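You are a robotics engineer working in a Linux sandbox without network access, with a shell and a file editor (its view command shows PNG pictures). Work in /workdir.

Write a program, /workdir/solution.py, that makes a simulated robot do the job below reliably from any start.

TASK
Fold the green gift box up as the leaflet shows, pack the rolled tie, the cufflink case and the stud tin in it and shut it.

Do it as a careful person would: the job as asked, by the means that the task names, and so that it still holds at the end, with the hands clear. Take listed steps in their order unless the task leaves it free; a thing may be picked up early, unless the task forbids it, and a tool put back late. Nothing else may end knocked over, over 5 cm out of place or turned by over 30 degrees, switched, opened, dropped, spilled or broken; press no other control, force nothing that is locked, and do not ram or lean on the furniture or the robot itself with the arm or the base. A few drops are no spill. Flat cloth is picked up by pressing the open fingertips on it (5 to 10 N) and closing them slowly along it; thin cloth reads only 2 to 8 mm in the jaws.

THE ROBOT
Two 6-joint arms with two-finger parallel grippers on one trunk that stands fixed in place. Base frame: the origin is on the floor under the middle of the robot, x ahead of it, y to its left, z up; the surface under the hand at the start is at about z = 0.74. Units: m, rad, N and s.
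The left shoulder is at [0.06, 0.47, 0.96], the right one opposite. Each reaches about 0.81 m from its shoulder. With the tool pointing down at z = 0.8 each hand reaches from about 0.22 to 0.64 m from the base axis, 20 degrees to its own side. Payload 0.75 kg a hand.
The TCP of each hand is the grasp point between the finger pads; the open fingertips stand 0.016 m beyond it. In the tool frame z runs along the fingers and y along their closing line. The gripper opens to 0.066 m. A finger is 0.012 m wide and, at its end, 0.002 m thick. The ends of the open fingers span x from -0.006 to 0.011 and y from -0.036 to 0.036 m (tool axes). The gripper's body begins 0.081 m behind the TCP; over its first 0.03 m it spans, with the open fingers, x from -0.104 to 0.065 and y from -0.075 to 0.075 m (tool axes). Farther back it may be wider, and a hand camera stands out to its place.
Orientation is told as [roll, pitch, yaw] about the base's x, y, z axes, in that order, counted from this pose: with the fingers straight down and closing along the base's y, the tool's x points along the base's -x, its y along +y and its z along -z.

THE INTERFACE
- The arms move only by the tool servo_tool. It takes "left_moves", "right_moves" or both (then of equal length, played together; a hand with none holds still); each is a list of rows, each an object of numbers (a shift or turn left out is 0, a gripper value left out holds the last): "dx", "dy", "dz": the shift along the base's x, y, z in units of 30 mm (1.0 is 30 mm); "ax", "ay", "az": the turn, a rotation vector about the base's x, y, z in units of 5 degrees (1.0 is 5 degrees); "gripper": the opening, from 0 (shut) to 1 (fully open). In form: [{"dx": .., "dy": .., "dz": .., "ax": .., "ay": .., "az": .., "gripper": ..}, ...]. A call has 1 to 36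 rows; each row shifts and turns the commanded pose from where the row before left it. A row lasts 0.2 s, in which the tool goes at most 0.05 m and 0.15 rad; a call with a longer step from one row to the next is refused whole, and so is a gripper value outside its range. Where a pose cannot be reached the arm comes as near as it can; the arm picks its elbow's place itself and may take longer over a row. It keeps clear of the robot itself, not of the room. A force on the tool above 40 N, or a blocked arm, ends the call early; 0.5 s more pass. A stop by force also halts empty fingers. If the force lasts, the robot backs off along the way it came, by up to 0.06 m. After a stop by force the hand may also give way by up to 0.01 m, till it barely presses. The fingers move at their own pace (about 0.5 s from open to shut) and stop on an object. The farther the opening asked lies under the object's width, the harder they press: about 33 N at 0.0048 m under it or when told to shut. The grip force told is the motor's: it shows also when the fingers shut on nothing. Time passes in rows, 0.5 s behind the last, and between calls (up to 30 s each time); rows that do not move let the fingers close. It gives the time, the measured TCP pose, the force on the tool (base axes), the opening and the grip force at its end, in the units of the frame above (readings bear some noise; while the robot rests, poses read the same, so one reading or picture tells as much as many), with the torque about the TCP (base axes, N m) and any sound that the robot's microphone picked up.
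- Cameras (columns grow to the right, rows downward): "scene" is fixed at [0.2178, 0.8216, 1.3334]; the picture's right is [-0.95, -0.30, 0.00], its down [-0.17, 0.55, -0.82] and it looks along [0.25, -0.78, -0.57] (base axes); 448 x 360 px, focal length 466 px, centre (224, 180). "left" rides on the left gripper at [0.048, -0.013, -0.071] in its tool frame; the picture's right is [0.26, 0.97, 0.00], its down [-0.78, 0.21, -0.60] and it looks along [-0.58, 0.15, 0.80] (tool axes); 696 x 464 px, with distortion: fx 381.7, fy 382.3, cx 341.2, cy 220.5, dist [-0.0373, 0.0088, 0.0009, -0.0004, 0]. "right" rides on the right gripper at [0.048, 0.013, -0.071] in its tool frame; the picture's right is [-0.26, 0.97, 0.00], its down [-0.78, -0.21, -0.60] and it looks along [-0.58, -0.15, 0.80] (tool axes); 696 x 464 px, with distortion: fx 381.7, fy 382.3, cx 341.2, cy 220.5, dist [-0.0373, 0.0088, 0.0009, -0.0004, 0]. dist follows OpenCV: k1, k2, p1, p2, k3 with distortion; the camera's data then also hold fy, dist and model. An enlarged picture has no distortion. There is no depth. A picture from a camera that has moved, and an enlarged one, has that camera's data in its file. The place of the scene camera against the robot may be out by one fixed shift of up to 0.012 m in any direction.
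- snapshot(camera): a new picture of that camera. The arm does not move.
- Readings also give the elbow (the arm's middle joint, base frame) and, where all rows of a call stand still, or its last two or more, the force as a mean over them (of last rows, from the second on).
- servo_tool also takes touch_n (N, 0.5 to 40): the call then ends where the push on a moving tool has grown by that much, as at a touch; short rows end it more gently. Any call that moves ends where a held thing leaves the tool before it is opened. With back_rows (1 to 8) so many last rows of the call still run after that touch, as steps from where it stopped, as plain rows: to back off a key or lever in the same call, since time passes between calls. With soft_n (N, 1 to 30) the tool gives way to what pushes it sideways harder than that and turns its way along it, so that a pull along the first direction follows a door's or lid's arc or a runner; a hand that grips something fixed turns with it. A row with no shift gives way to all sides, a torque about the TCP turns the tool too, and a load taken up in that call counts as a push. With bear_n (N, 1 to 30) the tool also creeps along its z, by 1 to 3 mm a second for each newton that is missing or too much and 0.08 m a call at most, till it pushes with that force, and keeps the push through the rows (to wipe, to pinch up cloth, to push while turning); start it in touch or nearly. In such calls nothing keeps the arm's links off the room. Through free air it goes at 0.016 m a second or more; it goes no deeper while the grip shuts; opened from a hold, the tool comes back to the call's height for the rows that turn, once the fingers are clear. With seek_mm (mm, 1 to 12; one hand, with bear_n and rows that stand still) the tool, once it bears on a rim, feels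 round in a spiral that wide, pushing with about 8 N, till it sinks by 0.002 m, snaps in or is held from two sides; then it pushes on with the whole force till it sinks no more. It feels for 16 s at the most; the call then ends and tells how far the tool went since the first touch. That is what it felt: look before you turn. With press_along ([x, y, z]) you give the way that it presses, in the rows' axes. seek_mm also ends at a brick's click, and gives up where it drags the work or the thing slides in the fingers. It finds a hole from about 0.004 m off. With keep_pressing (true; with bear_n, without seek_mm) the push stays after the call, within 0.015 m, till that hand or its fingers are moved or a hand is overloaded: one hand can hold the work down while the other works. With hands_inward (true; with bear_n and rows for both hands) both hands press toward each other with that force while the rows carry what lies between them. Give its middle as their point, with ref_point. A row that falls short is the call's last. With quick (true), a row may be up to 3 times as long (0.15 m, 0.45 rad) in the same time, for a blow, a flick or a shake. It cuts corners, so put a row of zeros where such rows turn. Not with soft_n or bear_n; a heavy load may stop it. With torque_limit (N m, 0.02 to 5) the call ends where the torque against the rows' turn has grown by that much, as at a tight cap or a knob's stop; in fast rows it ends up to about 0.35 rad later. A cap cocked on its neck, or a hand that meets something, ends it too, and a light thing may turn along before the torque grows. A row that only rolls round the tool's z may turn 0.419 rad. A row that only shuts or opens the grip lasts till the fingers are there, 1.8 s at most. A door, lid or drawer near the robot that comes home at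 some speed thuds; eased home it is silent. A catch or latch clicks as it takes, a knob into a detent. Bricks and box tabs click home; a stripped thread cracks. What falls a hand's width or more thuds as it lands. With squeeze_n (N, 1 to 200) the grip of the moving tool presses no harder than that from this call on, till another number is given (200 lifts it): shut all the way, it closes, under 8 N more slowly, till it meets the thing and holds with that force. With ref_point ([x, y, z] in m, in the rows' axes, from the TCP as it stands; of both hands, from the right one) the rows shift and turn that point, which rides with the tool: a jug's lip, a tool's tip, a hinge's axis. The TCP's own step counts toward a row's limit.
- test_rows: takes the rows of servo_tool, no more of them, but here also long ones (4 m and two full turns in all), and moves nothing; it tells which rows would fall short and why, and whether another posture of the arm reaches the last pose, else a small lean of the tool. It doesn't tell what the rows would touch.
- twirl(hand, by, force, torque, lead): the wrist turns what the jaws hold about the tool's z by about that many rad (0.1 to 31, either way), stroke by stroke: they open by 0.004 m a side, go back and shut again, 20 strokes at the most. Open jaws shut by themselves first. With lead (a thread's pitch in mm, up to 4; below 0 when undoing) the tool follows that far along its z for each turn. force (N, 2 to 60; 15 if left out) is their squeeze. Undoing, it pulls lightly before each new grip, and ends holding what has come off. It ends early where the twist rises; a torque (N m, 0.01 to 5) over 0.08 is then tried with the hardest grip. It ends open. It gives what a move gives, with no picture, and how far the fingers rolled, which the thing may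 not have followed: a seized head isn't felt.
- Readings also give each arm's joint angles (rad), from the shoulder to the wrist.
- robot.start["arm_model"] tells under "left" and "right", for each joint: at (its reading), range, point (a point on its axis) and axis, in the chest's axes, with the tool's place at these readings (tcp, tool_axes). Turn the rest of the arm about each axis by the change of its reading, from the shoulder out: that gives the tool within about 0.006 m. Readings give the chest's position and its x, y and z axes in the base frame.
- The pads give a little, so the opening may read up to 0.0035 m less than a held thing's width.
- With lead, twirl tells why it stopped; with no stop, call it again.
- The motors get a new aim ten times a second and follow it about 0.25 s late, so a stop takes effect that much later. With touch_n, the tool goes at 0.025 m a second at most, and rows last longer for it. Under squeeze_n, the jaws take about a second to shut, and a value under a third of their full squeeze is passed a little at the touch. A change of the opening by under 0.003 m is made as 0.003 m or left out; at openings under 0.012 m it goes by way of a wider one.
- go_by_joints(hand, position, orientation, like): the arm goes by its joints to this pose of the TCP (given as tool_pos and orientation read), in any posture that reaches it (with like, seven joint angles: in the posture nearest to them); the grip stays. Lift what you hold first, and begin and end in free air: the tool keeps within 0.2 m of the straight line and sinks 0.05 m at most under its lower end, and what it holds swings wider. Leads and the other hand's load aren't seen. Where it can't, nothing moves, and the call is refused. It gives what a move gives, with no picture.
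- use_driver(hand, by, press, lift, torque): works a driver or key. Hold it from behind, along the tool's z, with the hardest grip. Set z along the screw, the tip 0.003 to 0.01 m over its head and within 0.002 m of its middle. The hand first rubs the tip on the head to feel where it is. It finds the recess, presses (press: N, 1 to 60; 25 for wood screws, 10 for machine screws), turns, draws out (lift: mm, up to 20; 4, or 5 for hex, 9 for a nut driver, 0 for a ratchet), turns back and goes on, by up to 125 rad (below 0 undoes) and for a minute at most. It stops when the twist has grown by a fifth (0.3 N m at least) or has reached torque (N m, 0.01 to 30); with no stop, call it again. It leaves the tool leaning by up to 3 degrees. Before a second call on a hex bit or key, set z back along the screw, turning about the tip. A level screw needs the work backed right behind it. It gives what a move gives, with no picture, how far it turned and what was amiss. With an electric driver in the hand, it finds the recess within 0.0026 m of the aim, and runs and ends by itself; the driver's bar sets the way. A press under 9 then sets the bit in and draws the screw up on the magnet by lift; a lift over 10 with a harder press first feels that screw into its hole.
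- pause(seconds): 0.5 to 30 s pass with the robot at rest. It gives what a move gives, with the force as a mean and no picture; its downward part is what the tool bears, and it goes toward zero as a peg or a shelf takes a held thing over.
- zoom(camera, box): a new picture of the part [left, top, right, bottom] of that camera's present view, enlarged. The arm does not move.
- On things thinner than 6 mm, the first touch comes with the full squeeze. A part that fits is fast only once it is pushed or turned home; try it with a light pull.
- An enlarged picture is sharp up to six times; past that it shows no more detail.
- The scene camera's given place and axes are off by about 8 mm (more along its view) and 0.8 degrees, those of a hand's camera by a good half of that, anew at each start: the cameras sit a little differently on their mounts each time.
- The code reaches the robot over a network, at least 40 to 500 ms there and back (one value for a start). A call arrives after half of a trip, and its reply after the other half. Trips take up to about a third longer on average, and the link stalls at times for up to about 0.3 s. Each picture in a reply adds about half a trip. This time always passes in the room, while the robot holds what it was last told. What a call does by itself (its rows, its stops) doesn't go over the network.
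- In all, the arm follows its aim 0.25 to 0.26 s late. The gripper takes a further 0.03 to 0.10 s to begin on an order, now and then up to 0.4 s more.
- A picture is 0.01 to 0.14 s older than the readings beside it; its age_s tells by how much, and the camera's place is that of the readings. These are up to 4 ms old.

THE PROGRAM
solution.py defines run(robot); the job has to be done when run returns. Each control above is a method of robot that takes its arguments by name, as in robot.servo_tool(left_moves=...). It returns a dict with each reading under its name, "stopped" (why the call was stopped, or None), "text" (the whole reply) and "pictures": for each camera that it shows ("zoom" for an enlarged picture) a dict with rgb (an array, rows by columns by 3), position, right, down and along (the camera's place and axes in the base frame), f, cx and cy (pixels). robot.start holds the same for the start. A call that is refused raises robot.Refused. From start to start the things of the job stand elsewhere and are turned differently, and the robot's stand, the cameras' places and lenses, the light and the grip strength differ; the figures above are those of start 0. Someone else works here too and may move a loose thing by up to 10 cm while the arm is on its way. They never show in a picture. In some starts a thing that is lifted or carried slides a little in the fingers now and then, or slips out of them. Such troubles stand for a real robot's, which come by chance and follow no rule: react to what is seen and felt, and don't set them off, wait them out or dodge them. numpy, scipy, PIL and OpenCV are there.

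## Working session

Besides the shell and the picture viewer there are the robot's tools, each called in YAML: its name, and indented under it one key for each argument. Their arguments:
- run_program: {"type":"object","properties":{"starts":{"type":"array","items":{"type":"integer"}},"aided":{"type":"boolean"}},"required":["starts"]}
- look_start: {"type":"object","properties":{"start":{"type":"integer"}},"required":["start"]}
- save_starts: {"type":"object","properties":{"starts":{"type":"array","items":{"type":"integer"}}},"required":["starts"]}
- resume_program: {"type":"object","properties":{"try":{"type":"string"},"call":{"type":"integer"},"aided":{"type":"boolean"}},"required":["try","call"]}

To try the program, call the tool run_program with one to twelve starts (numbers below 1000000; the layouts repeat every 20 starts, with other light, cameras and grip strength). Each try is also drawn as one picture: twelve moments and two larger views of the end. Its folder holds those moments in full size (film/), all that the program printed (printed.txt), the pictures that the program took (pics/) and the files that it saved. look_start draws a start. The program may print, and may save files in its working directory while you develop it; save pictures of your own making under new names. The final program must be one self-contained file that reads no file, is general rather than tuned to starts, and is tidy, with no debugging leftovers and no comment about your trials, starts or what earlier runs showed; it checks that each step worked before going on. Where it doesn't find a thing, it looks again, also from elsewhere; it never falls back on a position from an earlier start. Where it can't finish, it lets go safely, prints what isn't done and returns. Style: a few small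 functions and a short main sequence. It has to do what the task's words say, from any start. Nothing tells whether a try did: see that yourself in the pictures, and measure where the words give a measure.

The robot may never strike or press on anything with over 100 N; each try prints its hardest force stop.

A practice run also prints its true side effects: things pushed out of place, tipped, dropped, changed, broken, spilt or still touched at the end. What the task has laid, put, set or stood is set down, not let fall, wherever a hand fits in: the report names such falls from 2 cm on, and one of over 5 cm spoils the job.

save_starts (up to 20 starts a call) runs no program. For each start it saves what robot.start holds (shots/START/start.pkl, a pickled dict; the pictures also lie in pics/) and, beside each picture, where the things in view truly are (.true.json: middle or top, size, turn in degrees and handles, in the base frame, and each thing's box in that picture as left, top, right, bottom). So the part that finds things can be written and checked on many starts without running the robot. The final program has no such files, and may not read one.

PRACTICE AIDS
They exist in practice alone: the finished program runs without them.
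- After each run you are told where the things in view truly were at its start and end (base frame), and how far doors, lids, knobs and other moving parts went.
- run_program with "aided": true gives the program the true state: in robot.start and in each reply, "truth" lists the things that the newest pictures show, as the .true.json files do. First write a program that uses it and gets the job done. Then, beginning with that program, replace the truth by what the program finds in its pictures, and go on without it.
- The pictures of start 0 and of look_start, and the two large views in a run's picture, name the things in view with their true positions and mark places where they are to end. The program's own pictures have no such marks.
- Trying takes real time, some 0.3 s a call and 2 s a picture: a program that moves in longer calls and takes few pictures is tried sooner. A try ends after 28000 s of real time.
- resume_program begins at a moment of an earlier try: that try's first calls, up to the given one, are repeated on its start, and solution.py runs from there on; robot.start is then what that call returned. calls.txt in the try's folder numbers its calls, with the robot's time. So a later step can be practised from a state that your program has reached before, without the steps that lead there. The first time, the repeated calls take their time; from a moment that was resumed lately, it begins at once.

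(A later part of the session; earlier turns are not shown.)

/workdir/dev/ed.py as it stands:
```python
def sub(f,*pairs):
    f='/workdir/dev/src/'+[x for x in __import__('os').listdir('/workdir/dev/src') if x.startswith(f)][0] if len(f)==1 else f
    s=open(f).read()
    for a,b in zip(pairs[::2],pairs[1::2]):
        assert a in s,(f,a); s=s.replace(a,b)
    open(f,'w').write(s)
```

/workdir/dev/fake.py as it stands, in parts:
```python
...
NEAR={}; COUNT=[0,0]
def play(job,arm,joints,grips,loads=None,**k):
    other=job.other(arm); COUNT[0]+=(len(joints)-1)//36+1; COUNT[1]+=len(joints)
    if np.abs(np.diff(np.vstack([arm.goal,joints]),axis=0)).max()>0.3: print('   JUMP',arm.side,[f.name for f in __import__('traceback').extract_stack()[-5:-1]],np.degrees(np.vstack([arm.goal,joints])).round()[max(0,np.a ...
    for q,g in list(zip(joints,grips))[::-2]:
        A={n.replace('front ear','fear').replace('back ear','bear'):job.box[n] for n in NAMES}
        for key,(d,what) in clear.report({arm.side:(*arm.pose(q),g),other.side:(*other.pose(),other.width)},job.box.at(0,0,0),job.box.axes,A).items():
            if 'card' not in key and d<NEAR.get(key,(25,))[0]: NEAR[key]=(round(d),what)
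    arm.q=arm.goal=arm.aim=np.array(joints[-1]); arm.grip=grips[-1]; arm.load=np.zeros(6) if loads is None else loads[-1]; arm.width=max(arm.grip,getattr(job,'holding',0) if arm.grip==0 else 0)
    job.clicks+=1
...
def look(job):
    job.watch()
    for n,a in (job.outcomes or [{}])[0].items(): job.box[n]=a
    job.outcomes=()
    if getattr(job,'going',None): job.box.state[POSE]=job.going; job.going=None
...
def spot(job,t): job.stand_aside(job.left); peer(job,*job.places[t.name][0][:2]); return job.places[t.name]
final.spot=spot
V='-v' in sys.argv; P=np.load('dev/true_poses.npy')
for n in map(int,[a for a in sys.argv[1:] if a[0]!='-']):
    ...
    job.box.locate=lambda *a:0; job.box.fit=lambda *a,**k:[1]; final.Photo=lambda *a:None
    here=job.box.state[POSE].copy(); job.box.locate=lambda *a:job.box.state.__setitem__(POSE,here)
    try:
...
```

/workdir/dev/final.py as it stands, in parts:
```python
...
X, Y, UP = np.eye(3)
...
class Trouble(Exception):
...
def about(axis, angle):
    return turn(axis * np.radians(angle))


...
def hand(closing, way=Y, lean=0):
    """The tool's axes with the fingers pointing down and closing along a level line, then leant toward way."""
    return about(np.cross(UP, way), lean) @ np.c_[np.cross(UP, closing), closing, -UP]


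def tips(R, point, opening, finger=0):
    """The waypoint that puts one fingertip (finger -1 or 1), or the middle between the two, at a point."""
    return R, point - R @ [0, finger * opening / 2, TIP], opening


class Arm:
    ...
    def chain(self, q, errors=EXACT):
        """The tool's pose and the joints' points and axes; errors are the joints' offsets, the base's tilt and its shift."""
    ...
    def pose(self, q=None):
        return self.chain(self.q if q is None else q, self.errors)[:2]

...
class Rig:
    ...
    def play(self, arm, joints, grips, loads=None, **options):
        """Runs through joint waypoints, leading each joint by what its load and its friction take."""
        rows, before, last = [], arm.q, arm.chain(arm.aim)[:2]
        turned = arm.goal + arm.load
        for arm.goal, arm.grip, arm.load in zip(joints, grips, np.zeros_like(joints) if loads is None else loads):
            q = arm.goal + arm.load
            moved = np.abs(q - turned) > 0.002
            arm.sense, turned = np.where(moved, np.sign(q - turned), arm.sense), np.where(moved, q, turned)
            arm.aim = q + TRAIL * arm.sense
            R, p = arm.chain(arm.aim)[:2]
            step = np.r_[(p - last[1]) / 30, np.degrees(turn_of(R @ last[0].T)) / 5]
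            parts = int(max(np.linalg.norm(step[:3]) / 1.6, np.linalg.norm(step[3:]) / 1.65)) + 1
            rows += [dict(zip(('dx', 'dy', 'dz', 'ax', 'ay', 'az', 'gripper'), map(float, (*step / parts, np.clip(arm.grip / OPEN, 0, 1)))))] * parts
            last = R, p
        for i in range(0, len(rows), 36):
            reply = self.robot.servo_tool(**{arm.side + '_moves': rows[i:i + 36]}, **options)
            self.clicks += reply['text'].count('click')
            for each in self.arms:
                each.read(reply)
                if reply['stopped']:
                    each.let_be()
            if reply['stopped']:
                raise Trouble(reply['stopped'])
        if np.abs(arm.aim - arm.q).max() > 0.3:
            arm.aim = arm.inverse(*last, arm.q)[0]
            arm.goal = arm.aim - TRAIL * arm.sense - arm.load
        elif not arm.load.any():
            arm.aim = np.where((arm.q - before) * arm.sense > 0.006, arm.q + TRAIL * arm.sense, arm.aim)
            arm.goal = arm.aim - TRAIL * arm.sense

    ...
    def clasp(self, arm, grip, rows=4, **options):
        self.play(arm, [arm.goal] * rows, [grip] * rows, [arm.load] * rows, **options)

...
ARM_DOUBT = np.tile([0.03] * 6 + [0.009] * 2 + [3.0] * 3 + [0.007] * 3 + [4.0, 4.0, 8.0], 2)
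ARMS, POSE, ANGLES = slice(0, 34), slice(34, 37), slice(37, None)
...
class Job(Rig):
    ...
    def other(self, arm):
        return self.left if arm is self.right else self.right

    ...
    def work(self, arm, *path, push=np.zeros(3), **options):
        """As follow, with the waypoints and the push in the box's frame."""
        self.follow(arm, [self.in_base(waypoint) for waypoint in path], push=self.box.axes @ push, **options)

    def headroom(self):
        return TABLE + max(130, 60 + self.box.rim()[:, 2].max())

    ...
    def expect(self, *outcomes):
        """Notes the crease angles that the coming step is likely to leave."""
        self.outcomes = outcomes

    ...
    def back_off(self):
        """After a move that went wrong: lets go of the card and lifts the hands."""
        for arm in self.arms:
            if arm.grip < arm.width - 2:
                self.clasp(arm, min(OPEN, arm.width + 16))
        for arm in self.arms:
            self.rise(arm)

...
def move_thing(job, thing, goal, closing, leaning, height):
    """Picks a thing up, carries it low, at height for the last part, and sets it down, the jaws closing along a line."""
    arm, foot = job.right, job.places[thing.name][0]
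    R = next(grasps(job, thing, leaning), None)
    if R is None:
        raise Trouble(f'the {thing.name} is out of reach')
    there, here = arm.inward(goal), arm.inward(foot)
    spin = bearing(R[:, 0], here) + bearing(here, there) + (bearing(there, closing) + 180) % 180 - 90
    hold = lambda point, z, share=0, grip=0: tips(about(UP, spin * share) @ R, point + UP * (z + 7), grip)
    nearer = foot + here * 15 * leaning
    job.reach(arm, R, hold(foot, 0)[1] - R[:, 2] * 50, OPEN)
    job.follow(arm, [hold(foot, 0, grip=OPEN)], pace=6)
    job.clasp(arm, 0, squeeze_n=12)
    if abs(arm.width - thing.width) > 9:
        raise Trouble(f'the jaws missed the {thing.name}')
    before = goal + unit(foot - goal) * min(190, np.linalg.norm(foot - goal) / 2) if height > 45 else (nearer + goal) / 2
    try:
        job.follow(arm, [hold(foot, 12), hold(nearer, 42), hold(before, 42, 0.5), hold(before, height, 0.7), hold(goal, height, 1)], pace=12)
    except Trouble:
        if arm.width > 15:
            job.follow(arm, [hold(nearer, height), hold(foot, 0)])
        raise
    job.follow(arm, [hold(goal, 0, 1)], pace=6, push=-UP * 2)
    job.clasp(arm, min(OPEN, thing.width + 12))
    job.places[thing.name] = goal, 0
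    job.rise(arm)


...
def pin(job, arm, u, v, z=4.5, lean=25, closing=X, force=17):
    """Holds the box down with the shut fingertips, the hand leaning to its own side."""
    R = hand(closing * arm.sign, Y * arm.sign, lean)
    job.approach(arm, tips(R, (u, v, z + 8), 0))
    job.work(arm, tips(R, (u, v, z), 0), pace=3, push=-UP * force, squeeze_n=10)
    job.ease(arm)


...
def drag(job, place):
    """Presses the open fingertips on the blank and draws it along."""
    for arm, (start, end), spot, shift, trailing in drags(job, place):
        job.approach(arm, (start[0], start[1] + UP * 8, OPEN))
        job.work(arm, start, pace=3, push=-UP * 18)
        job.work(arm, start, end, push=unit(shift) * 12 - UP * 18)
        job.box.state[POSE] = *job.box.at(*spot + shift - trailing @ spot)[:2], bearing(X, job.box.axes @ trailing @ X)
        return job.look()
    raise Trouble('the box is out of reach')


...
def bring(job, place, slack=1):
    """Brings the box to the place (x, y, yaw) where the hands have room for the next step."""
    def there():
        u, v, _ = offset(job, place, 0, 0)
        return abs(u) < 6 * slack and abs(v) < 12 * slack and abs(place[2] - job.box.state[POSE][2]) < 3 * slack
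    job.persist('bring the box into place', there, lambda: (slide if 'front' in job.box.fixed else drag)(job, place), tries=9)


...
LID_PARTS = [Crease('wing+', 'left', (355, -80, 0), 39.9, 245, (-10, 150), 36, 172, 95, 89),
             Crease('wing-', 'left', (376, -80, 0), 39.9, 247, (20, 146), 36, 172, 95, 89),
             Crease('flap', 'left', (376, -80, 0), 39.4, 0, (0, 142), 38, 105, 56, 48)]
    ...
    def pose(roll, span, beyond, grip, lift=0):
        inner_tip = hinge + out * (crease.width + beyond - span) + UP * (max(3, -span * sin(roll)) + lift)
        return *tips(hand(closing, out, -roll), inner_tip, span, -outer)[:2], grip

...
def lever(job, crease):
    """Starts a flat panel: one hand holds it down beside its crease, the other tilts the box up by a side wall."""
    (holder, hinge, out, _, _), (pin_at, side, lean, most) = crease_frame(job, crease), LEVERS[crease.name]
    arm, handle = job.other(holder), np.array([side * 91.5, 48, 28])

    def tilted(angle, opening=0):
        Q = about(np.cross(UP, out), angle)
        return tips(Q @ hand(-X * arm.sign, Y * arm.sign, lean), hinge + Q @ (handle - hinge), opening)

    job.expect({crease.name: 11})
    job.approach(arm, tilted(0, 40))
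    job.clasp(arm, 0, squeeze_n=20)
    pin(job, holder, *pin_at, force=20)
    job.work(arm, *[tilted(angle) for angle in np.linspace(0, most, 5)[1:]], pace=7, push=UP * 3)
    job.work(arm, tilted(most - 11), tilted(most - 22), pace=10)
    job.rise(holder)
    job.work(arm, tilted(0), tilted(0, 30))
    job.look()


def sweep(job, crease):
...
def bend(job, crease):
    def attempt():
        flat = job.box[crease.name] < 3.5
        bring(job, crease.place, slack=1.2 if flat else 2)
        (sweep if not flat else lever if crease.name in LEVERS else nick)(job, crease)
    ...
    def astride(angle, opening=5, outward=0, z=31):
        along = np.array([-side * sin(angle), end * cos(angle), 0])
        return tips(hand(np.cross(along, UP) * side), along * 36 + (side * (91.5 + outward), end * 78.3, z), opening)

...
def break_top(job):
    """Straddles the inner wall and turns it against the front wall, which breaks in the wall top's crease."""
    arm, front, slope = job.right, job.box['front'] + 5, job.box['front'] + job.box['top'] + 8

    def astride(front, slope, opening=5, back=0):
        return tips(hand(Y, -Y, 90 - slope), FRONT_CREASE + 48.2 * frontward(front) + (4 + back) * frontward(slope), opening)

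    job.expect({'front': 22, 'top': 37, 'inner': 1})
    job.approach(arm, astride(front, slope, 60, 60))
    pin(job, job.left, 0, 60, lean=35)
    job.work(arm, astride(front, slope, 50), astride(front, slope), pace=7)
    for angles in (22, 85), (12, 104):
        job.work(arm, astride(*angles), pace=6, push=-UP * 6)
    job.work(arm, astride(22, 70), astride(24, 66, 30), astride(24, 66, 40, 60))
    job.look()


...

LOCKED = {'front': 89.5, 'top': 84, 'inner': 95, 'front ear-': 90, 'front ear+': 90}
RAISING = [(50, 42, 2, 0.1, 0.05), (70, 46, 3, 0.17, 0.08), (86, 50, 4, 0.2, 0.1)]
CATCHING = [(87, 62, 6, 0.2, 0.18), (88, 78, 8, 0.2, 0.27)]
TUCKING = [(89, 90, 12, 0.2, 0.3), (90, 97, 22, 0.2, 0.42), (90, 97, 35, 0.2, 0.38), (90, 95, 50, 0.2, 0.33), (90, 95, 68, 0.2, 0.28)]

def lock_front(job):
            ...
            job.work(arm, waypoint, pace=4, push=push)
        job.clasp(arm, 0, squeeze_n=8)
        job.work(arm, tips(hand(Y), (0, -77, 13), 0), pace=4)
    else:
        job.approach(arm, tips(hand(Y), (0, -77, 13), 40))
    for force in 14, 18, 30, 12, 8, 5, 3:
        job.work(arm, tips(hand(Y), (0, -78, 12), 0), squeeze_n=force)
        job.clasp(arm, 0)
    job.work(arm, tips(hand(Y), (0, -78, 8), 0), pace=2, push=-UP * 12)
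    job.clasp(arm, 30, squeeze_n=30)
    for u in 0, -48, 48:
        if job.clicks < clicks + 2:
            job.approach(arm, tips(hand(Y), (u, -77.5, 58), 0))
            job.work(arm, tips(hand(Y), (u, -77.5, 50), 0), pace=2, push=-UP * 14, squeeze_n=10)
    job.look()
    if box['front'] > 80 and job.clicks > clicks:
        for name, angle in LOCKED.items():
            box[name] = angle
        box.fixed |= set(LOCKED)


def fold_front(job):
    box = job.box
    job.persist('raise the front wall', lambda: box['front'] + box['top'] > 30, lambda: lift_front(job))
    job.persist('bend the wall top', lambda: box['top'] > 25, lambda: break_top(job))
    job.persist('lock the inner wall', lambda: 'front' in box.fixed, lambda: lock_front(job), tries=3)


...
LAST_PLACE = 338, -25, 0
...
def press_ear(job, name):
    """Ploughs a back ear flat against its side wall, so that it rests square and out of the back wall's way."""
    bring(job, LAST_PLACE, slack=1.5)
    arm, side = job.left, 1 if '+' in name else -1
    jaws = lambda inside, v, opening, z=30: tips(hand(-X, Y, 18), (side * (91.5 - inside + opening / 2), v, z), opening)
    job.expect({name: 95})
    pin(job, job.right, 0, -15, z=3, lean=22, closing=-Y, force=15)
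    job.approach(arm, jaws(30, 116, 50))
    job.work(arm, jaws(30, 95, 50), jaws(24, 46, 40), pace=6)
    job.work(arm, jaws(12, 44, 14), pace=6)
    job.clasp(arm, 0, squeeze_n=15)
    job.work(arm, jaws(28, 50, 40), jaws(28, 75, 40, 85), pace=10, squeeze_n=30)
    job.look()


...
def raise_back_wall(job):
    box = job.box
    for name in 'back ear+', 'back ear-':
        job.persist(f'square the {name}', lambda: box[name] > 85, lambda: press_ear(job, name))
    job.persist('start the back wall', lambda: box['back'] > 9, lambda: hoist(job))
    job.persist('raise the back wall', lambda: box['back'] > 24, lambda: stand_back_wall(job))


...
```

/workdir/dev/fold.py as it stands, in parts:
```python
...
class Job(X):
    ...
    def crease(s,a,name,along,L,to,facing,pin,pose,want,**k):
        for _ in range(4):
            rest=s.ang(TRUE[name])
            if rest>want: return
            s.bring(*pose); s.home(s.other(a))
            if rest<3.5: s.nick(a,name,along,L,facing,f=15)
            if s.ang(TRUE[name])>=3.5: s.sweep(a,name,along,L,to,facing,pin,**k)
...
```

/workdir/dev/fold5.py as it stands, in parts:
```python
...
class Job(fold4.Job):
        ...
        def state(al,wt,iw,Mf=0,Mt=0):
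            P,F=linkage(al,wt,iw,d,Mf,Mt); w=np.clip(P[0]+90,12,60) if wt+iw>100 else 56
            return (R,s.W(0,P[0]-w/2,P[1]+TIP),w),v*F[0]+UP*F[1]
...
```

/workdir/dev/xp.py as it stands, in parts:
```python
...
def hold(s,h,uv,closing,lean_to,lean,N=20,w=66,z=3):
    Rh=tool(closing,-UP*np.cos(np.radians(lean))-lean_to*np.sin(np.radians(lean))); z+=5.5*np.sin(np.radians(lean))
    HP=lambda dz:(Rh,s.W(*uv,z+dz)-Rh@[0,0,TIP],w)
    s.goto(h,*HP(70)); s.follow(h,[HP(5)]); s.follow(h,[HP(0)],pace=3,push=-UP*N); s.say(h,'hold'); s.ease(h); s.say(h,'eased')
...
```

```bash
cd /workdir; grep -A14 -m1 -E '^break_top' runs/071_start3/fine.txt | sed 's/  */ /g; s/\[ /[/g; s/be[-+]=[0-9]*//g' | cut -c1-170; grep -A11 -m1 -E '^break_top' runs/071_start6/fine.txt | sed 's/  */ /g; s/\[ /[/g; s/be[-+]=[0-9]*//g' | cut -c1-170 | tail -n 5;  grep -A26 -m1 -E '^lock_front' runs/071_start3/fine.txt | sed 's/  */ /g; s/\[ /[/g; s/be[-+]=[0-9]*//g' | cut -c1-170 | tail -n 20
```

```text
break_top t=901
 426 r [-10.9 -184.6 102.2] [-10.2 -136.8 138.8] w 60.2 F [2. 1.6 2.9] | [344. 6. 2.] s-=74 s+=76 fe-=82 fe+=83   F=42 T=1 I=1 w-=1
 427 r [-8.4 -181.3 70. ] [-5. -134.7 108. ] w 60.2 F [-0.9 0.7 3.3] | [344. 6. 2.] s-=74 s+=76 fe-=82 fe+=83   F=42 T=1 I=1 w-=1
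 428 l [-15.4 60.6 120.4] [-3.2 60.6 120.5] w 12.2 F [1.4 0.2 4.8] | [344. 6. 2.] s-=74 s+=76 fe-=82 fe+=83   F=42 T=1 I=1 w-=1
 429 l [-4.2 58.8 13.5] [-4.2 58.8 13.5] w 0.0 F [-5.9 6.4 5.1] | [344. 6. 2.] s-=74 s+=76 fe-=82 fe+=83   F=42 T=1 I=1 w-=1
 430 l [-3.9 59.4 8.2] [-3.9 59.4 8.2] w 0.0 F [-1.9 2.4 28.9] | [344. 6. 2.] s-=74 s+=76 fe-=82 fe+=83   F=42 T=1 I=1 w-=1
 431 l [-4.1 59.4 8.3] [-4.1 59.4 8.3] w 0.0 F [-1.4 3.2 21.8] | [344. 6. 2.] s-=74 s+=76 fe-=82 fe+=83   F=42 T=1 I=1 w-=1
 432 r [-4.4 -117.7 38.2] [-4.4 -113.5 41.6] w 5.4 F [-8. -4.2 3.4] | [344. 5. 2.] s-=74 s+=76 fe-=82 fe+=82   F=50 w-=1
 433 r [-6.1 -132.7 22.6] [-6.1 -127.3 23.1] w 5.4 F [-3.3 -4.7 5.8] | [344. 5. 2.] s-=74 s+=76 fe-=82 fe+=82   F=27 T=36 I=14 w-=1
 434 r [-6.2 -134.9 16.9] [-6.2 -129.8 16.3] w 5.1 F [3.8 6.2 3.3] | [344. 5. 2.] s-=74 s+=76 fe-=82 fe+=82   F=18 T=59 I=14 w-=1
 .. call 434 right stopped in row 5 (right hand): the held thing left the tool; the commanded pose is now the
bend the wall top: stopped in row 5 (right hand): the held thing left the tool; the commanded pose is now the measured one
 435 l [-4.2 57.4 116.8] [-4.2 57.4 116.8] w 0.0 F [-0.6 -0.2 -7.1] | [344. 6. 2.] s-=74 s+=76 fe-=82 fe+=82   F=17 T=60 I=13 w-=1
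 436 r [-5.5 -111.9 113.9] [-5.5 -107.7 113.4] w 4.2 F [-0.1 0.3 -7.2] | [344. -16. 2.] s-=74 s+=76 fe-=82 fe+=82   F=46 T=32 I=2 B=2 L=2 w-=1 tilt 12
 437 l [28.5 230.3 305.4] [92.9 216.3 304.9] w 65.9 F [0.1 -0.3 -5.6] | [345. -16. 2.] s-=74 s+=76 fe-=82 fe+=82   F=46 T=31 I=2 B=2 L=2 w-=1 tilt 13
 343 r [1.6 -112.9 37.2] [1.6 -108. 39.8] w 5.6 F [-4.9 -4.6 3.2] | [346. 2. 2.] s-=75 s+=75 fe-=83 fe+=80   F=47 T=13 I=1 w-=1
 344 r [-0.5 -126.7 19.2] [-0.5 -120.8 19.6] w 5.9 F [-0.7 -1.1 7.3] | [346. 1. 2.] s-=75 s+=75 fe-=83 fe+=80   F=22 T=47 I=8 w-=1
 345 r [-0.6 -129.3 12.2] [-0.6 -123.9 10.8] w 5.6 F [-6.6 -8.9 7.6] | [346. 1. 2.] s-=75 s+=75 fe-=83 fe+=80   F=11 T=74 I=12 w-=1
 346 r [-1.1 -167.9 68.8] [-1.2 -131. 84.8] w 40.3 F [6.9 6. -6.5] | [346. 1. 2.] s-=75 s+=75 fe-=83 fe+=80   F=22 T=37 I=1 w-=1
 347 r [0.2 -167.8 114.8] [-0.2 -130.8 130.7] w 40.3 F [0.6 0.8 -7.2] | [346. 1. 2.] s-=75 s+=75 fe-=83 fe+=80   F=22 T=37 I=1 w-=1
 449 r [-5.8 -166.8 78.6] [-5.6 -109.8 79. ] w 57.0 F [-7.5 -8.5 2.2] | [345. -17. 2.] s-=74 s+=76 fe-=82 fe+=82   F=53 T=45 I=5 w-=1
 450 r [-5.8 -136.6 80.7] [-5.3 -79.6 80.9] w 57.0 F [-6.5 -10.7 1.5] | [345. -17. 2.] s-=74 s+=76 fe-=84 fe+=85   F=75 T=44 I=5 w-=1
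 451 r [-5.6 -111.7 73.8] [-5.3 -54.7 73.9] w 57.0 F [-7.1 -10.7 3.6] | [345. -17. 2.] s-=75 s+=77 fe-=106 fe+=104   F=93 T=45 I=5 w-=1
 452 r [-5.2 -105.9 64.7] [-5. -48.9 64.6] w 57.0 F [-6.1 -8.8 7.3] | [345. -17. 2.] s-=78 s+=80 fe-=111 fe+=109   F=93 T=56 I=10 w-=1
 453 r [-4.9 -102.7 56.2] [-5. -46.4 55.9] w 56.3 F [-10.5 -13.5 16.4] | [345. -17. 2.] s-=82 s+=82 fe-=114 fe+=112   F=93 T=57 I=25 w-=1
 454 r [-6.6 -114.1 71.4] [-6.5 -57.1 71.1] w 57.0 F [9.1 9.5 -1.5] | [345. -17. 2.] s-=79 s+=81 fe-=95 fe+=93   F=88 T=48 I=15 w-=1
 455 r [-6.6 -106.1 63.7] [-6.7 -49.5 63.5] w 56.6 F [-8.5 -9.8 6.7] | [345. -17. 2.] s-=80 s+=81 fe-=102 fe+=99   F=92 T=46 I=25 w-=1
 456 r [-6.4 -104.1 52.2] [-6.6 -48.1 51.4] w 56.0 F [-12.9 -15.6 14.7] | [345. -17. 2.] s-=82 s+=82 fe-=101 fe+=98   F=92 T=43 I=51 w-=1
 457 r [-5.2 -93.6 36.1] [-5.1 -47.8 35.5] w 45.8 F [-1.6 -2.8 7.9] | [345. -17. 2.] s-=85 s+=85 fe-=94 fe+=94   F=91 T=52 I=68 w-=1
 458 r [-6.1 -101.1 23.4] [-5.7 -54.8 22.2] w 46.4 F [3.4 6.5 11. ] | [345. -17. 2.] s-=86 s+=86 fe-=92 fe+=92   F=90 T=52 I=90 w-=1
 459 r [-6.7 -102.4 13.6] [-6.7 -62.5 12.3] w 40.0 F [2.3 4.4 7. ] | [345. -17. 2.] s-=87 s+=87 fe-=90 fe+=90   F=89 T=57 I=101 w-=1
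 460 r [-7.9 -102.1 6.5] [-7.9 -67.2 5.2] w 34.9 F [3.5 6. 5.2] | [345. -17. 2.] s-=87 s+=87 fe-=90 fe+=90   F=89 T=59 I=107 w-=1
 461 r [-9. -98.9 2.4] [-9. -71.1 1.7] w 27.8 F [6.4 11.5 13.6] | [345. -17. 2.] s-=88 s+=88 fe-=90 fe+=90   F=90 T=60 I=111 w-=1
 462 r [-10.3 -87.1 2. ] [-10.3 -78.5 1.8] w 8.6 F [-0.5 4.9 6.7] | [345. -18. 2.] s-=88 s+=88 fe-=90 fe+=90   F=90 T=61 I=119 w-=1
 463 r [-9.5 -86.9 4. ] [-9.5 -78.3 3.8] w 8.6 F [-1.9 -4.5 -5.8] | [345. -18. 2.] s-=88 s+=88 fe-=90 fe+=90   F=90 T=61 I=119 w-=1 tilt 1
 464 r [-8.8 -86.8 4.6] [-8.9 -78.2 4.4] w 8.6 F [-6.8 -9.4 -4.4] | [345. -18. 2.] s-=88 s+=88 fe-=90 fe+=90   F=90 T=61 I=119 B=1 w-=1 tilt 1
 465 r [-11.1 -86.5 5.1] [-10.9 -77.9 4.9] w 8.6 F [-7. -8.8 -4.2] | [346. -18. 3.] s-=88 s+=88 fe-=90 fe+=90   F=90 T=61 I=119 B=1 w-=1 tilt 1
 466 r [-10.7 -86.5 5.3] [-10.6 -77.9 5.1] w 8.6 F [-3.3 -6.6 -4.4] | [346. -18. 3.] s-=88 s+=88 fe-=90 fe+=90   F=90 T=60 I=119 B=1 w-=1 tilt 1
 467 r [-10.2 -86.1 5.4] [-10.1 -77.5 5.3] w 8.6 F [-4.1 -5.9 -4.4] | [346. -18. 3.] s-=88 s+=88 fe-=90 fe+=90   F=90 T=60 I=119 B=1 w-=1 tilt 1
 468 r [-9.7 -85.7 5.6] [-9.7 -77.7 5.5] w 8.0 F [0.3 -2.3 -4.7] | [346. -18. 3.] s-=88 s+=88 fe-=90 fe+=90   F=90 T=60 I=119 B=1 w-=1 tilt 1
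```

```bash
cd /workdir; for s in 6 18; do grep -A42 -m1 -E '^lock_front' runs/071_start$s/fine.txt | sed 's/  */ /g; s/\[ /[/g; s/be[-+]=[0-9]*//g; s/w-=1//; s/| \[[^]]*\]//; s/^ [0-9]* r \[[^]]*\]//' | cut -c1-170 | sed -n '8,22p;30,41p' ; echo; done
```

```text
 [2.6 -104.9 78.2] w 56.8 F [-7.5 -8.9 0.3]  s-=75 s+=75 fe-=83 fe+=80   F=49 T=51 I=4 
 [2.9 -75.3 80.3] w 56.8 F [-6.5 -10.8 1.1]  s-=75 s+=75 fe-=83 fe+=82   F=68 T=54 I=4 
 [3.1 -51.2 73.5] w 56.8 F [-7.3 -10.9 2.3]  s-=75 s+=76 fe-=98 fe+=97   F=84 T=57 I=4 
 [2.6 -44.2 64.2] w 57.1 F [-4.3 -9. 5.9]  s-=79 s+=79 fe-=105 fe+=104   F=87 T=66 I=8 
 [2.7 -39.8 50.4] w 57.1 F [-3.8 -4.6 8.5]  s-=88 s+=88 fe-=110 fe+=108   F=88 T=81 I=12 
 [0.6 -52.4 68.1] w 56.8 F [7.6 8.2 -4.8]  s-=82 s+=82 fe-=89 fe+=88   F=79 T=69 I=6 
 [1.1 -43.8 63. ] w 57.1 F [-7.9 -8.8 5.6]  s-=83 s+=83 fe-=97 fe+=96   F=84 T=71 I=8 
 [1.2 -40.6 47.7] w 57.1 F [-5.9 -6.7 7.1]  s-=89 s+=89 fe-=97 fe+=96   F=84 T=89 I=11 
 [1.6 -40.1 39.5] w 47.5 F [-8.7 -10.3 11.9]  s-=92 s+=92 fe-=97 fe+=95   F=85 T=92 I=20 
 [1.3 -53.6 15.2] w 44.9 F [0.4 3.9 7.2]  s-=90 s+=90 fe-=90 fe+=90   F=89 T=97 I=58 
 [1.1 -55.2 11.2] w 42.2 F [1.5 5.3 8.2]  s-=90 s+=90 fe-=90 fe+=90   F=89 T=97 I=61 
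 [0.8 -54.8 9.2] w 36.0 F [5.2 10.8 9.4]  s-=90 s+=90 fe-=90 fe+=90   F=89 T=97 I=62 
 [0.5 -54.8 8. ] w 31.7 F [9.3 20.6 14.4]  s-=90 s+=90 fe-=90 fe+=90   F=89 T=97 I=62 
 [1.2 -55.8 8. ] w 30.4 F [2.3 12.2 13.5]  s-=90 s+=90 fe-=90 fe+=90   F=89 T=96 I=64 
 [0.5 -55.1 9.5] w 23.8 F [0.4 2.7 0.6]  s-=90 s+=90 fe-=90 fe+=90   F=89 T=95 I=64 
 [0.7 -69.6 12.7] w 8.6 F [-9. -12. -3.5]  s-=88 s+=88 fe-=90 fe+=90   F=90 T=72 I=108 B=1  tilt 1
 [1.4 -69.1 12.6] w 8.9 F [-1. -2.5 -1.9]  s-=88 s+=88 fe-=90 fe+=90   F=90 T=73 I=107 B=1  tilt 1
 [0.8 -70. 12.7] w 8.9 F [-7.9 -11.7 -1.7]  s-=88 s+=88 fe-=90 fe+=90   F=90 T=73 I=107 B=1  tilt 1
 [0.9 -69.9 12.9] w 8.9 F [-6.4 -11.9 -2.1]  s-=88 s+=88 fe-=90 fe+=90   F=90 T=73 I=107 B=1  tilt 1
 [1.2 -69.9 13.1] w 8.9 F [-6. -11.4 -1.2]  s-=88 s+=88 fe-=90 fe+=90   F=90 T=73 I=107 B=1  tilt 1
 [1.4 -69.2 13.3] w 9.6 F [-2.4 -4.9 -1.2]  s-=88 s+=88 fe-=90 fe+=90   F=90 T=73 I=106 B=1  tilt 1
 [1.7 -68.9 13.6] w 9.6 F [-2.1 -5.6 -1.5]  s-=88 s+=88 fe-=90 fe+=90   F=90 T=73 I=106 B=1  tilt 1
 [-0.6 -70.6 1.8] w 9.2 F [3.1 1.4 15.4]  s-=89 s+=89 fe-=90 fe+=90   F=90 T=80 I=100  heard: click, click
 .. call 391 right heard: click, click
 [0. -67.6 1.8] w 28.4 F [0.3 -6.9 24. ]  s-=89 s+=89 fe-=90 fe+=90   F=90 T=80 I=99 
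 393 l [0.6 67.5 8. ] [0.6 67.5 8. ] w 0.0 F [5.5 -6.9 -4.7]  s-=89 s+=89 fe-=90 fe+=90   F=90 T=80 I=99 
 394 l [-2. 68.6 111.3] [-2. 68.6 111.3] w 0.0 F [-2.1 0.7 -5.8]  s-=89 s+=89 fe-=90 fe+=90   F=90 T=80 I=99 

 [-0.2 -107.9 77. ] w 55.9 F [-8.2 -9.3 0.3]  s-=79 s+=77 fe-=81 fe+=80   F=51 T=51 I=4 
 [1. -77.3 80.4] w 55.6 F [-7.5 -10.2 1.7]  s-=79 s+=77 fe-=85 fe+=84   F=72 T=50 I=4 
 [1. -53.9 73.4] w 55.6 F [-8.7 -11.5 1.1]  s-=79 s+=78 fe-=98 fe+=100   F=89 T=53 I=5 
 [1. -46.9 63.5] w 56.1 F [-7.2 -9. 5.4]  s-=82 s+=81 fe-=103 fe+=106   F=90 T=64 I=9 
 [1. -44.2 48.9] w 56.3 F [-6.3 -7.3 9. ]  s-=88 s+=88 fe-=104 fe+=106   F=91 T=78 I=16 
 [0.1 -54.7 68.8] w 55.9 F [9. 10. -2.]  s-=85 s+=83 fe-=89 fe+=88   F=83 T=63 I=8 
 [0.3 -47.7 62.1] w 55.9 F [-6. -8.1 4.5]  s-=86 s+=84 fe-=92 fe+=94   F=88 T=66 I=12 
 [0.4 -45. 46.3] w 56.1 F [-8.1 -8.7 4.6]  s-=89 s+=89 fe-=94 fe+=94   F=89 T=86 I=14 
 [1.1 -46.7 35.1] w 47.5 F [-7.2 -9.1 8.9]  s-=90 s+=90 fe-=90 fe+=90   F=88 T=98 I=20 
 [0.9 -57.8 15.2] w 45.1 F [2.4 4.9 6.5]  s-=90 s+=90 fe-=90 fe+=90   F=89 T=98 I=55 
 [0.5 -60.2 9.4] w 40.6 F [3.5 6.6 6.7]  s-=90 s+=90 fe-=90 fe+=90   F=89 T=97 I=61 
 [0.2 -59.5 7.6] w 37.4 F [7.4 12.4 7.6]  s-=90 s+=90 fe-=90 fe+=90   F=89 T=97 I=62 
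 [-0.5 -58.5 6.5] w 30.0 F [8.4 20.9 12.2]  s-=90 s+=90 fe-=90 fe+=90   F=89 T=97 I=62 
 [-0.3 -59.2 5.9] w 27.8 F [6.8 18.2 9.6]  s-=90 s+=90 fe-=90 fe+=90   F=89 T=95 I=65 
 [-1.2 -59.5 6.5] w 24.9 F [1.7 4.1 -0.7]  s-=90 s+=90 fe-=90 fe+=90   F=89 T=94 I=66 
 [0.2 -75. 7.4] w 8.5 F [2.3 -0.4 -3.9]  s-=89 s+=89 fe-=90 fe+=90   F=90 T=72 I=108  tilt 1
 [-0.3 -74.3 11.7] w 8.9 F [-12.2 -16.9 -2.2]  s-=89 s+=89 fe-=90 fe+=90   F=90 T=72 I=108 B=2  tilt 2
 [-0. -75. 12.1] w 9.0 F [-10.1 -16.3 -3.5]  s-=89 s+=89 fe-=90 fe+=90   F=90 T=73 I=108 B=2  tilt 2
 [-0.1 -74.4 9.5] w 9.3 F [3.9 0.3 -1.9]  s-=88 s+=88 fe-=90 fe+=90   F=90 T=74 I=106 B=1  tilt 1
 [0.1 -74.4 9.2] w 9.2 F [4.1 0. -1.8]  s-=88 s+=88 fe-=90 fe+=90   F=90 T=74 I=106 B=1  tilt 1
 [0.3 -73.6 10.6] w 10.3 F [-5.2 -8.7 -2.2]  s-=88 s+=88 fe-=90 fe+=90   F=90 T=75 I=104 B=2  tilt 2
 [0.6 -73.5 10.8] w 10.3 F [-5.8 -11.2 -3.4]  s-=88 s+=88 fe-=90 fe+=90   F=90 T=75 I=104 B=2  tilt 2
 [-0.6 -74.7 2.7] w 9.5 F [5.7 0.7 18.2]  s-=89 s+=89 fe-=90 fe+=90   F=90 T=78 I=102 
 [0.2 -72. 2.4] w 27.0 F [-0.6 -8.6 25.1]  s-=89 s+=89 fe-=90 fe+=90   F=90 T=78 I=101 
 [3.2 -68.7 3. ] w 30.4 F [2.7 1.7 -2.7]  s-=89 s+=89 fe-=90 fe+=90   F=90 T=78 I=101 
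 [1.3 -65.8 109.1] w 30.4 F [-0.7 0.4 -5.4]  s-=89 s+=89 fe-=90 fe+=90   F=90 T=78 I=101 
 [-4.1 -76.3 113.5] w 0.0 F [11.4 12.3 -1.1]  s-=89 s+=89 fe-=90 fe+=90   F=90 T=78 I=101 
```

```bash
cd /workdir; cat dev/src/e_things.py; grep -A14 -m1 -E '^put_in stud' runs/071_start6/fine.txt | sed 's/  */ /g; s/\[ /[/g; s/| .*//' | cut -c1-170; grep -E '^ *spot' runs/071_start6/out.txt | sed 's/  */ /g' | tail -n 8;  grep -A13 -m1 -E '^press_ear back ear-' runs/071_start6/fine.txt | sed 's/  */ /g; s/\[ /[/g; s/s-=.*be-/be-/; s/be+.*//' | cut -c1-170 | tail -n 8; grep -A13 -m1 -E '^press_ear back ear-' runs/071_start18/fine.txt | sed 's/  */ /g; s/\[ /[/g; s/s-=.*be-/be-/; s/be+.*//' | cut -c1-170 | tail -n 7
```

```text
# ---------------------------------------------------------------- seeing the things

def ring(radius):
    return [(radius * cos(a), radius * sin(a)) for a in range(0, 360, 20)]


Thing = namedtuple('Thing', 'name outline width height colour berth closing')
TIE = Thing('rolled tie', ring(25), 50, 34, lambda r, g, b: (r > 1.12 * g + 0.04) & (b > 0.85 * g), (-42, 15), Y)
CASE = Thing('cufflink case', mirrored([(29, -22), (31, -20), (31, 20), (29, 22)]), 44, 26,
             lambda r, g, b: (b > 1.08 * np.maximum(r, g) + 0.005) & (r < 0.5), (42, 18), Y)
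TIN = Thing('stud tin', ring(23), 46, 22, lambda r, g, b: (b < 0.78 * g) & (r > g) & (r > 0.3), (-2, -34), X)
THINGS = TIE, CASE, TIN


def overlap(a, b):
    common = cv2.intersectConvexConvex(a, b)[0]
    return common / (cv2.contourArea(a) + cv2.contourArea(b) - common)


def find_thing(thing, photo, camera):
    """The patch of the thing's colour that has its shape best: (how well, the middle of its foot, its yaw)."""
    mask = thing.colour(*np.moveaxis(photo.rgb, 2, 0)).astype(np.uint8)
    mask = cv2.morphologyEx(cv2.morphologyEx(mask, cv2.MORPH_OPEN, np.ones((3, 3))), cv2.MORPH_CLOSE, np.ones((9, 9)))
    body = np.array([(x, y, z) for x, y in thing.outline for z in (0, thing.height)])
    best = 0, None, None
    for patch in cv2.findContours(mask, cv2.RETR_EXTERNAL, cv2.CHAIN_APPROX_SIMPLE)[0]:
        seen = cv2.convexHull(patch).astype(np.float32)
        if cv2.contourArea(seen) < 300:
            continue
        for yaw in range(0, 180 if thing is CASE else 1, 3):
            foot = ground_under(photo, camera, seen, thing.height / 2)
            if not (190 < foot[0] < 760 and abs(foot[1]) < 560):
                break
            silhouette = lambda: cv2.convexHull(photo.pixels(camera, foot + body @ about(UP, yaw).T).astype(np.float32))
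            foot = 2 * foot - ground_under(photo, camera, silhouette(), thing.height / 2)
            best = max(best, (overlap(seen, silhouette()), foot, yaw), key=lambda found: found[0])
    return best


def ground_under(photo, camera, polygon, height):
    """The spot of the table under the point, at that height, which shows in the middle of a polygon."""
    m = cv2.moments(polygon)
    ray = photo.rays(camera, [[m['m10'] / m['m00'], m['m01'] / m['m00']]])[0]
    return camera[1] + ray * (TABLE + height - camera[1][2]) / min(ray[2], -1e-3) - UP * height
put_in stud tin t=1618
 730 l [-57.5 415.2 265.3] [-59.5 481.1 266.3] w 66.0 F [2.7 0.1 1.3] 
 731 r [82. -292.7 195.2] [49.9 -235.7 201.1] w 65.7 F [9.8 4.6 -0.1] 
 732 r [81.7 -293.2 194.9] [49.7 -236.2 200.8] w 65.7 F [11. 6.2 -0.3] 
 spot stud tin [733] [439.9 -290.1] 0 err [4.9 3.9] z 0.751 tilt 0
 734 r [121.7 -268.3 180.1] [87. -212.5 180.2] w 65.7 F [-8.2 -4.7 -0.6] 
 735 r [120.7 -272.4 56.2] [85.4 -217.1 56. ] w 65.7 F [0.9 0.8 4.3] 
 !! stud tin moved 47 to [0.401, -0.259, 0.752] call 736 hand 0.06 away
 736 r [129.3 -265.6 20.3] [95.5 -209.8 20.8] w 65.3 F [-11.3 -8.7 23.3] 
 !! stud tin moved 17 to [0.384, -0.261, 0.751] call 737 hand 0.06 away
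 737 r [108.8 -235.8 6.6] [108.8 -235.8 6.6] w 0.0 F [2.3 -0.4 3.3] 
pack the stud tin: the jaws missed the stud tin
 738 r [108.5 -234.8 177.3] [108.5 -234.8 177.3] w 0.0 F [1.2 0.1 -6.3] 
 739 l [16.3 267.3 295.9] [81.6 257.7 295.6] w 66.0 F [-10.6 8.1 -6. ] 
 740 r [-18.7 -134. 305.5] [-81.3 -114. 305.1] w 65.7 F [1.4 0.7 -5.2] 
 spot rolled tie [90] [ 350.7 -290.4] 0 err [5.7 4.6] z 0.757 tilt 0
 spot rolled tie [699] [ 350.8 -290.4] 0 err [5.8 4.6] z 0.757 tilt 0
 spot rolled tie [712] [304.9 -27.1] 0 err [3.9 7.9] z 0.76 tilt 0
 spot cufflink case [716] [ 541.8 -294.7] 6 err [3.8 4.3] 2 z 0.753 tilt 0
 spot cufflink case [729] [387.1 -27.7] 174 err [2.1 5.3] -3 z 0.756 tilt 0
 spot stud tin [733] [ 439.9 -290.1] 0 err [4.9 3.9] z 0.751 tilt 0
 spot stud tin [751] [ 388.9 -257.1] 0 err [4.9 3.9] z 0.751 tilt 0
 spot stud tin [764] [341.5 -81.6] 0 err [3.5 6.4] z 0.754 tilt 0
 616 l [-47.4 105.9 150.4] [-96.9 107.3 158.7] w 50.2 F [8.1 -10.2 -1.3] | [340. -28. 0.] be-=81 
 617 l [-48.7 110.8 67. ] [-98.2 112.2 75.2] w 50.2 F [1.4 -2.8 3.8] | [340. -28. 0.] be-=81 
 618 l [-54.4 39.5 65.8] [-94.7 40.6 72.3] w 40.9 F [-6.7 12.7 0.3] | [340. -28. 0.] be-=81 
 619 l [-67. 37.7 67.2] [-80.7 38.1 69.5] w 13.9 F [-5.9 11.4 1.4] | [340. -28. 0.] be-=81 
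 620 l [-73.6 37.4 68.5] [-73.6 37.4 68.5] w 0.0 F [-5.3 10. 1.5] | [340. -28. 0.] be-=81 
 621 l [-49.5 67.3 119.3] [-88.5 68.4 125.7] w 39.6 F [6.8 -11.7 -3.8] | [340. -28. 0.] be-=81 
 622 r [-1.8 -13.7 3.1] [-1.8 -13.7 3.1] w 0.0 F [-1.8 -3.1 -3. ] | [340. -27. 0.] be-=81 
 623 r [-2.6 -15. 109.8] [-2.6 -15. 109.8] w 0.0 F [0.3 -0.5 -7. ] | [340. -27. 0.] be-=81 
 589 l [-60.9 118.4 29.1] [-110.5 118. 29.1] w 49.6 F [1.4 -3.2 3.1] | [342. -20. 0.] be-=79 
 590 l [-65.8 45.4 27.6] [-104.8 45.4 27.4] w 39.0 F [-5.5 10.4 2.3] | [342. -20. 0.] be-=152 
 591 l [-78.9 43.9 28. ] [-92.8 43.8 28. ] w 13.9 F [-3.8 8.4 2.8] | [342. -20. 0.] be-=168 
 592 l [-82.2 43.7 28. ] [-90. 43.6 28.1] w 7.8 F [-5.1 9.6 0.1] | [342. -20. 0.] be-=172 
 593 l [-60.4 71. 86.5] [-100.2 70.9 86.4] w 39.8 F [4.9 -9.7 -3.7] | [342. -20. 0.] be-=97 
 594 l [-59.7 70.5 116.1] [-99.5 70.6 116. ] w 39.8 F [-1.4 2.2 -6.7] | [342. -20. 0.] be-=97 
 595 r [-0.5 -18.5 3.3] [-0.5 -18.5 3.3] w 0.0 F [7.3 7. -3.2] | [342. -20. 0.] be-=97 
```

```bash
cd /workdir; ls runs/071_start6/pics | tail -n 5; ls runs/071_start6/pics | wc -l; ls runs/071_start6/pics | grep -E '^73[3-7]'; sed -n 733,738p runs/071_start6/calls.txt | cut -c1-200; du -sh runs; df -h /workdir | tail -n 1
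```

```text
828_right.png
862_left.json
862_left.png
864_right.json
864_right.png
182
733_right.json
733_right.png
733 1622.7 s snapshot
734 1623.8 s servo_tool
735 1626.1 s servo_tool
736 1628.5 s servo_tool
737 1633.7 s servo_tool
738 1637.1 s servo_tool
1.1G	runs
/dev/vda        252G  2.7G   79G   4% /
```

```bash
cd /workdir/dev; python3 - <<'E'
from ed import sub
sub('b', '''        rows, before, last = [], arm.q, arm.chain(arm.aim)[:2]
        turned = arm.goal + arm.load
        for arm.goal, arm.grip, arm.load in zip(joints, grips, np.zeros_like(joints) if loads is None else loads):
''','''        rows, before, last = [], arm.q, arm.chain(arm.aim)[:2]
        turned, loads = arm.goal + arm.load, np.zeros_like(joints) if loads is None else loads
        for arm.goal, arm.grip, arm.load in zip(joints, grips, loads):
''',
'''            if reply['stopped']:
                raise Trouble(reply['stopped'])
''','''            if reply['stopped'] and 'left the tool' in reply['stopped'] and min(grips) > 0:  # card that the jaws only straddle
                k = min(np.abs(np.array(joints) - arm.q).max(1).argmin() + 1, len(joints) - 1)
                return self.play(arm, joints[k:], grips[k:], loads[k:], **options)
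            if reply['stopped']:
                raise Trouble(reply['stopped'])
''')
sub('f', '''    def headroom(self):''','''    def land(self, arm, waypoint, force, **options):
        """Touches down gently, then bears on the spot."""
        self.work(arm, waypoint, pace=2, **options)
        self.work(arm, waypoint, push=-UP * force)

    def headroom(self):''',
"            if arm.grip < arm.width - 2:\n", "            if arm.width > 1.5:\n")
sub('h', '''    job.work(arm, tips(R, (u, v, z), 0), pace=3, push=-UP * force, squeeze_n=10)
''','''    job.land(arm, tips(R, (u, v, z), 0), force, squeeze_n=10)
''',
"        job.work(arm, start, pace=3, push=-UP * 18)\n", "        job.land(arm, start, 18)\n",
'''    arm, handle = job.other(holder), np.array([side * 91.5, 48, 28])

    def tilted(angle, opening=0):
        Q = about(np.cross(UP, out), angle)
        return tips(Q @ hand(-X * arm.sign, Y * arm.sign, lean), hinge + Q @ (handle - hinge), opening)
''','''    arm, axis, root = job.other(holder), np.cross(UP, out), np.array([side * 91.5, 48, 0])

    def tilted(angle, opening=0):
        wall = about(axis, angle if 'front' in job.box.fixed else 0.6 * angle)
        point = hinge + about(axis, angle) @ (root - hinge) + wall @ UP * 28
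        return tips(wall @ hand(-X * arm.sign, Y * arm.sign, lean), point, opening)
''',
'''    job.clasp(arm, 0, squeeze_n=20)
    pin(job, holder, *pin_at, force=20)
''','''    pin(job, holder, *pin_at)
    job.clasp(arm, 0, squeeze_n=20)
''',
'''tilted(0, 30))
    job.look()
''','''tilted(0, 30))
    job.look()
    job.box[crease.name] = max(job.box[crease.name], 8)
''',
"job.box[crease.name] < 3.5", "job.box[crease.name] < 3")
sub('i', "(22, 85), (12, 104)", "(22, 88), (12, 110)", "job.expect({'front': 22, 'top': 37, 'inner': 1})", "job.expect({'front': 22, 'top': 40, 'inner': 1})",
"astride(22, 70), astride(24, 66, 30), astride(24, 66, 40, 60)", "astride(22, 74), astride(24, 69, 30), astride(24, 69, 40, 60)",
"'top': 84, 'inner': 95", "'top': 80, 'inner': 99",
"RAISING = [(50, 42, 2, 0.1, 0.05), (70, 46, 3, 0.17, 0.08), (86, 50, 4, 0.2, 0.1)]", "RAISING = [(50, 45, 2, 0.1, 0.05), (68, 49, 3, 0.17, 0.08), (82, 53, 4, 0.2, 0.1)]",
"CATCHING = [(87, 62, 6, 0.2, 0.18), (88, 78, 8, 0.2, 0.27)]", "CATCHING = [(83, 66, 6, 0.2, 0.18), (85, 81, 8, 0.2, 0.27)]",
"TUCKING = [(89, 90, 12,", "TUCKING = [(87, 92, 12,",
"pace=2, push=-UP * 12)", "pace=2, push=-UP * 15)",
"job.work(arm, tips(hand(Y), (u, -77.5, 50), 0), pace=2, push=-UP * 14, squeeze_n=10)", "job.land(arm, tips(hand(Y), (u, -77, 51), 0), 18, squeeze_n=10)",
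"box['top'] > 25", "box['top'] > 34")
sub('j', '''    bring(job, LAST_PLACE, slack=1.5)
    arm, side = job.left, 1 if '+' in name else -1
''','''    arm, side = job.left, 1 if '+' in name else -1
    bring(job, LAST_PLACE if side > 0 else LID_PARTS[-1].place, slack=1.5)
''', "for name in 'back ear+', 'back ear-':", "for name in 'back ear-', 'back ear+':")
sub('g', '''    job.clasp(arm, 0, squeeze_n=12)
''','''    if arm.pose()[1][2] > hold(foot, 9)[1][2]:
        raise Trouble(f'the fingers met something above the {thing.name}')
    job.clasp(arm, 0, squeeze_n=12)
''')
sub('/workdir/dev/fake.py', "    for q,g in list(zip(joints,grips))[::-2]:\n",
'''    Q=np.degrees(joints); lo,hi=np.degrees(arm.range.T); m=np.minimum(Q-lo,hi-Q)[:,[0,1,3,4,5]].min()
    for key,val,lim in (('limit',m,14),('pitch',np.abs(Q[:,4]).min(),14),('elbow',Q[:,2].min(),33)):
        if val<NEAR.get(arm.side[0]+key,lim): NEAR[arm.side[0]+key]=round(val)
    for q,g in list(zip(joints,grips))[::-2]:
''', "(round(d),what)", "(round(d),str(what))")
E
cd ..; python3 dev/fake.py 3 2>&1 | cut -c1-200
```

```text
start 3
  cal {'llimit': 1}
  park rolled tie {'r-leaf': (-87, 'finger'), 'rlimit': 10}
  parked [array([ 550., -290.]), array([ 370., -290.]), array([ 460., -290.])]
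  nick side+ {'llimit': 13}
  sweep side+ {'hands': (24, 'cam/d405')}
  sweep side- {'r-plate': (14, 'rail'), 'hands': (24, 'd405/cam')}
  turn_ear front ear+ {'rlimit': 14}
  lever wing+ {'r-plate': (20, 'rail'), 'l-leaf': (21, 'rail')}
  sweep wing+ {'l-leaf': (20, 'finger'), 'hands': (15, 'cam/d405')}
  lever wing- {'r-leaf': (14, 'rail'), 'l-plate': (20, 'rail'), 'rlimit': 7}
  sweep wing- {'l-plate': (13, 'rail'), 'rlimit': 13, 'hands': (6, 'rail/d405')}
  sweep flap {'hands': (14, 'rail/d405')}
  put_in cufflink case {'rlimit': 13}
[630, 5754]
```

```bash
cd /workdir/dev; python3 - <<'E'
from ed import sub
sub('h', "hand(-X * arm.sign, Y * arm.sign, lean), point", "hand(X * arm.sign, Y * arm.sign, lean), point")
sub('/workdir/dev/fake.py', "('limit',m,14)", "('lim%d'%[0,1,3,4,5][np.minimum(Q-lo,hi-Q)[:,[0,1,3,4,5]].min(0).argmin()],m,14)",
"V='-v' in sys.argv;", '''if '-r' in sys.argv:
    import collections; WORST=collections.defaultdict(dict); rng=np.random.default_rng(0); _p=print
    def bring(job,place,slack=1): job.box.state[POSE]=place+rng.choice([-1,1],3)*rng.uniform(.6,1,3)*[6,12,3]*slack
    final.bring=bring
    def print(*a):
        if isinstance(a[-1],dict):
            for k,v in a[-1].items():
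                key=' '.join(map(str,a[1:-1])); v=v[0] if isinstance(v,tuple) else v; WORST[key][k]=min(v,WORST[key].get(k,99))
        elif 'JUMP' in str(a[0]) or 'TROUBLE' in str(a[0]): _p(*a)
    __import__('atexit').register(lambda:[_p(k,v) for k,v in WORST.items()])
V='-v' in sys.argv;''',
"    here=job.box.state[POSE].copy()", "    if '-r' in sys.argv:\n        for a in job.arms: a.errors=rng.normal(size=11)*ARM_DOUBT[:11]*.7\n    here=job.box.state[POSE].copy()")
E
cd ..; python3 dev/fake.py 3 2>&1 | grep -E 'lever|lim' | cut -c1-200; time python3 dev/fake.py -r 0 1 2 4 5 6 7 8 9 10 2>&1 | cut -c1-200
```

```text
  cal {'llim4': 1}
  park rolled tie {'r-leaf': (-87, 'finger'), 'rlim1': 10}
  nick side+ {'llim5': 13}
  turn_ear front ear+ {'rlim1': 14}
  lever wing+ {'r-plate': (20, 'rail'), 'l-leaf': (21, 'rail')}
  lever wing- {'r-leaf': (14, 'rail'), 'l-plate': (20, 'rail')}
  sweep wing- {'l-plate': (13, 'rail'), 'rlim1': 13, 'hands': (6, 'rail/d405')}
  put_in cufflink case {'rlim1': 13}
   JUMP right ['g', 'park', 'move_thing', 'follow'] [[ 27.  43.  84.  27.  23. -38.]
 [ 27.  41.  87.  23.  20. -32.]
 [ 27.  39.  91.  18.  18. -23.]
 [ 29.  39.  91.   1.  16.   0.]
 [ 31.  39.  91. -16.  18.  23.]
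 [ 31.  38.  93. -21.  17.  31.]]
   JUMP right ['g', 'park', 'move_thing', 'follow'] [[ 23.  37.  94.  32.  18. -46.]
 [ 25.  37.  94.  22.  15. -30.]
 [ 26.  36.  95.   7.  13. -10.]
 [ 28.  36.  95. -10.  14.  12.]
 [ 27.  35.  97. -18.  13.  22.]
 [ 27.  35.  98. -25.  13.  31.]]
 {'llim4': 0, 'lelbow': 30, 'rlim4': 12}
park cufflink case {'rlim1': 1, 'r-leaf': -82, 'rpitch': 13}
nick side+ {'llim5': 9, 'l-leaf': 24, 'llim1': 14}
sweep side+ {'hands': 24, 'l-leaf': 17}
sweep side- {'r-plate': 3, 'hands': 24, 'rlim1': 12}
turn_ear front ear+ {'rlim1': 5, 'r-leaf': 10}
lever wing+ {'r-plate': 20, 'l-leaf': -1}
sweep wing+ {'l-leaf': -17, 'rlim1': 11, 'hands': 15, 'llim1': 13}
lever wing- {'r-leaf': 5, 'l-plate': 4, 'rlim1': 11}
sweep wing- {'rlim1': 6, 'hands': 0, 'l-plate': -5, 'llim5': 11}
sweep flap {'hands': 14, 'rlim1': 10}
put_in cufflink case {'rlim1': 8}
park stud tin {'rlim1': 7, 'r-leaf': 13, 'r-plate': 19}
turn_ear back ear- {'l-plate': 13, 'llim5': 14}
turn_ear back ear+ {'llim1': 11}
lever flap {'r-plate': 22, 'relbow': 28}
press_ear back ear- {'l-plate': 16}
park rolled tie {'rlim1': 3, 'r-leaf': -67}
lever side- {'r-plate': 23, 'l-leaf': 22}
hoist {'llim1': 10, 'lelbow': 30}
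real	5m8.503s
user	4m44.089s
sys	0m0.274s
```

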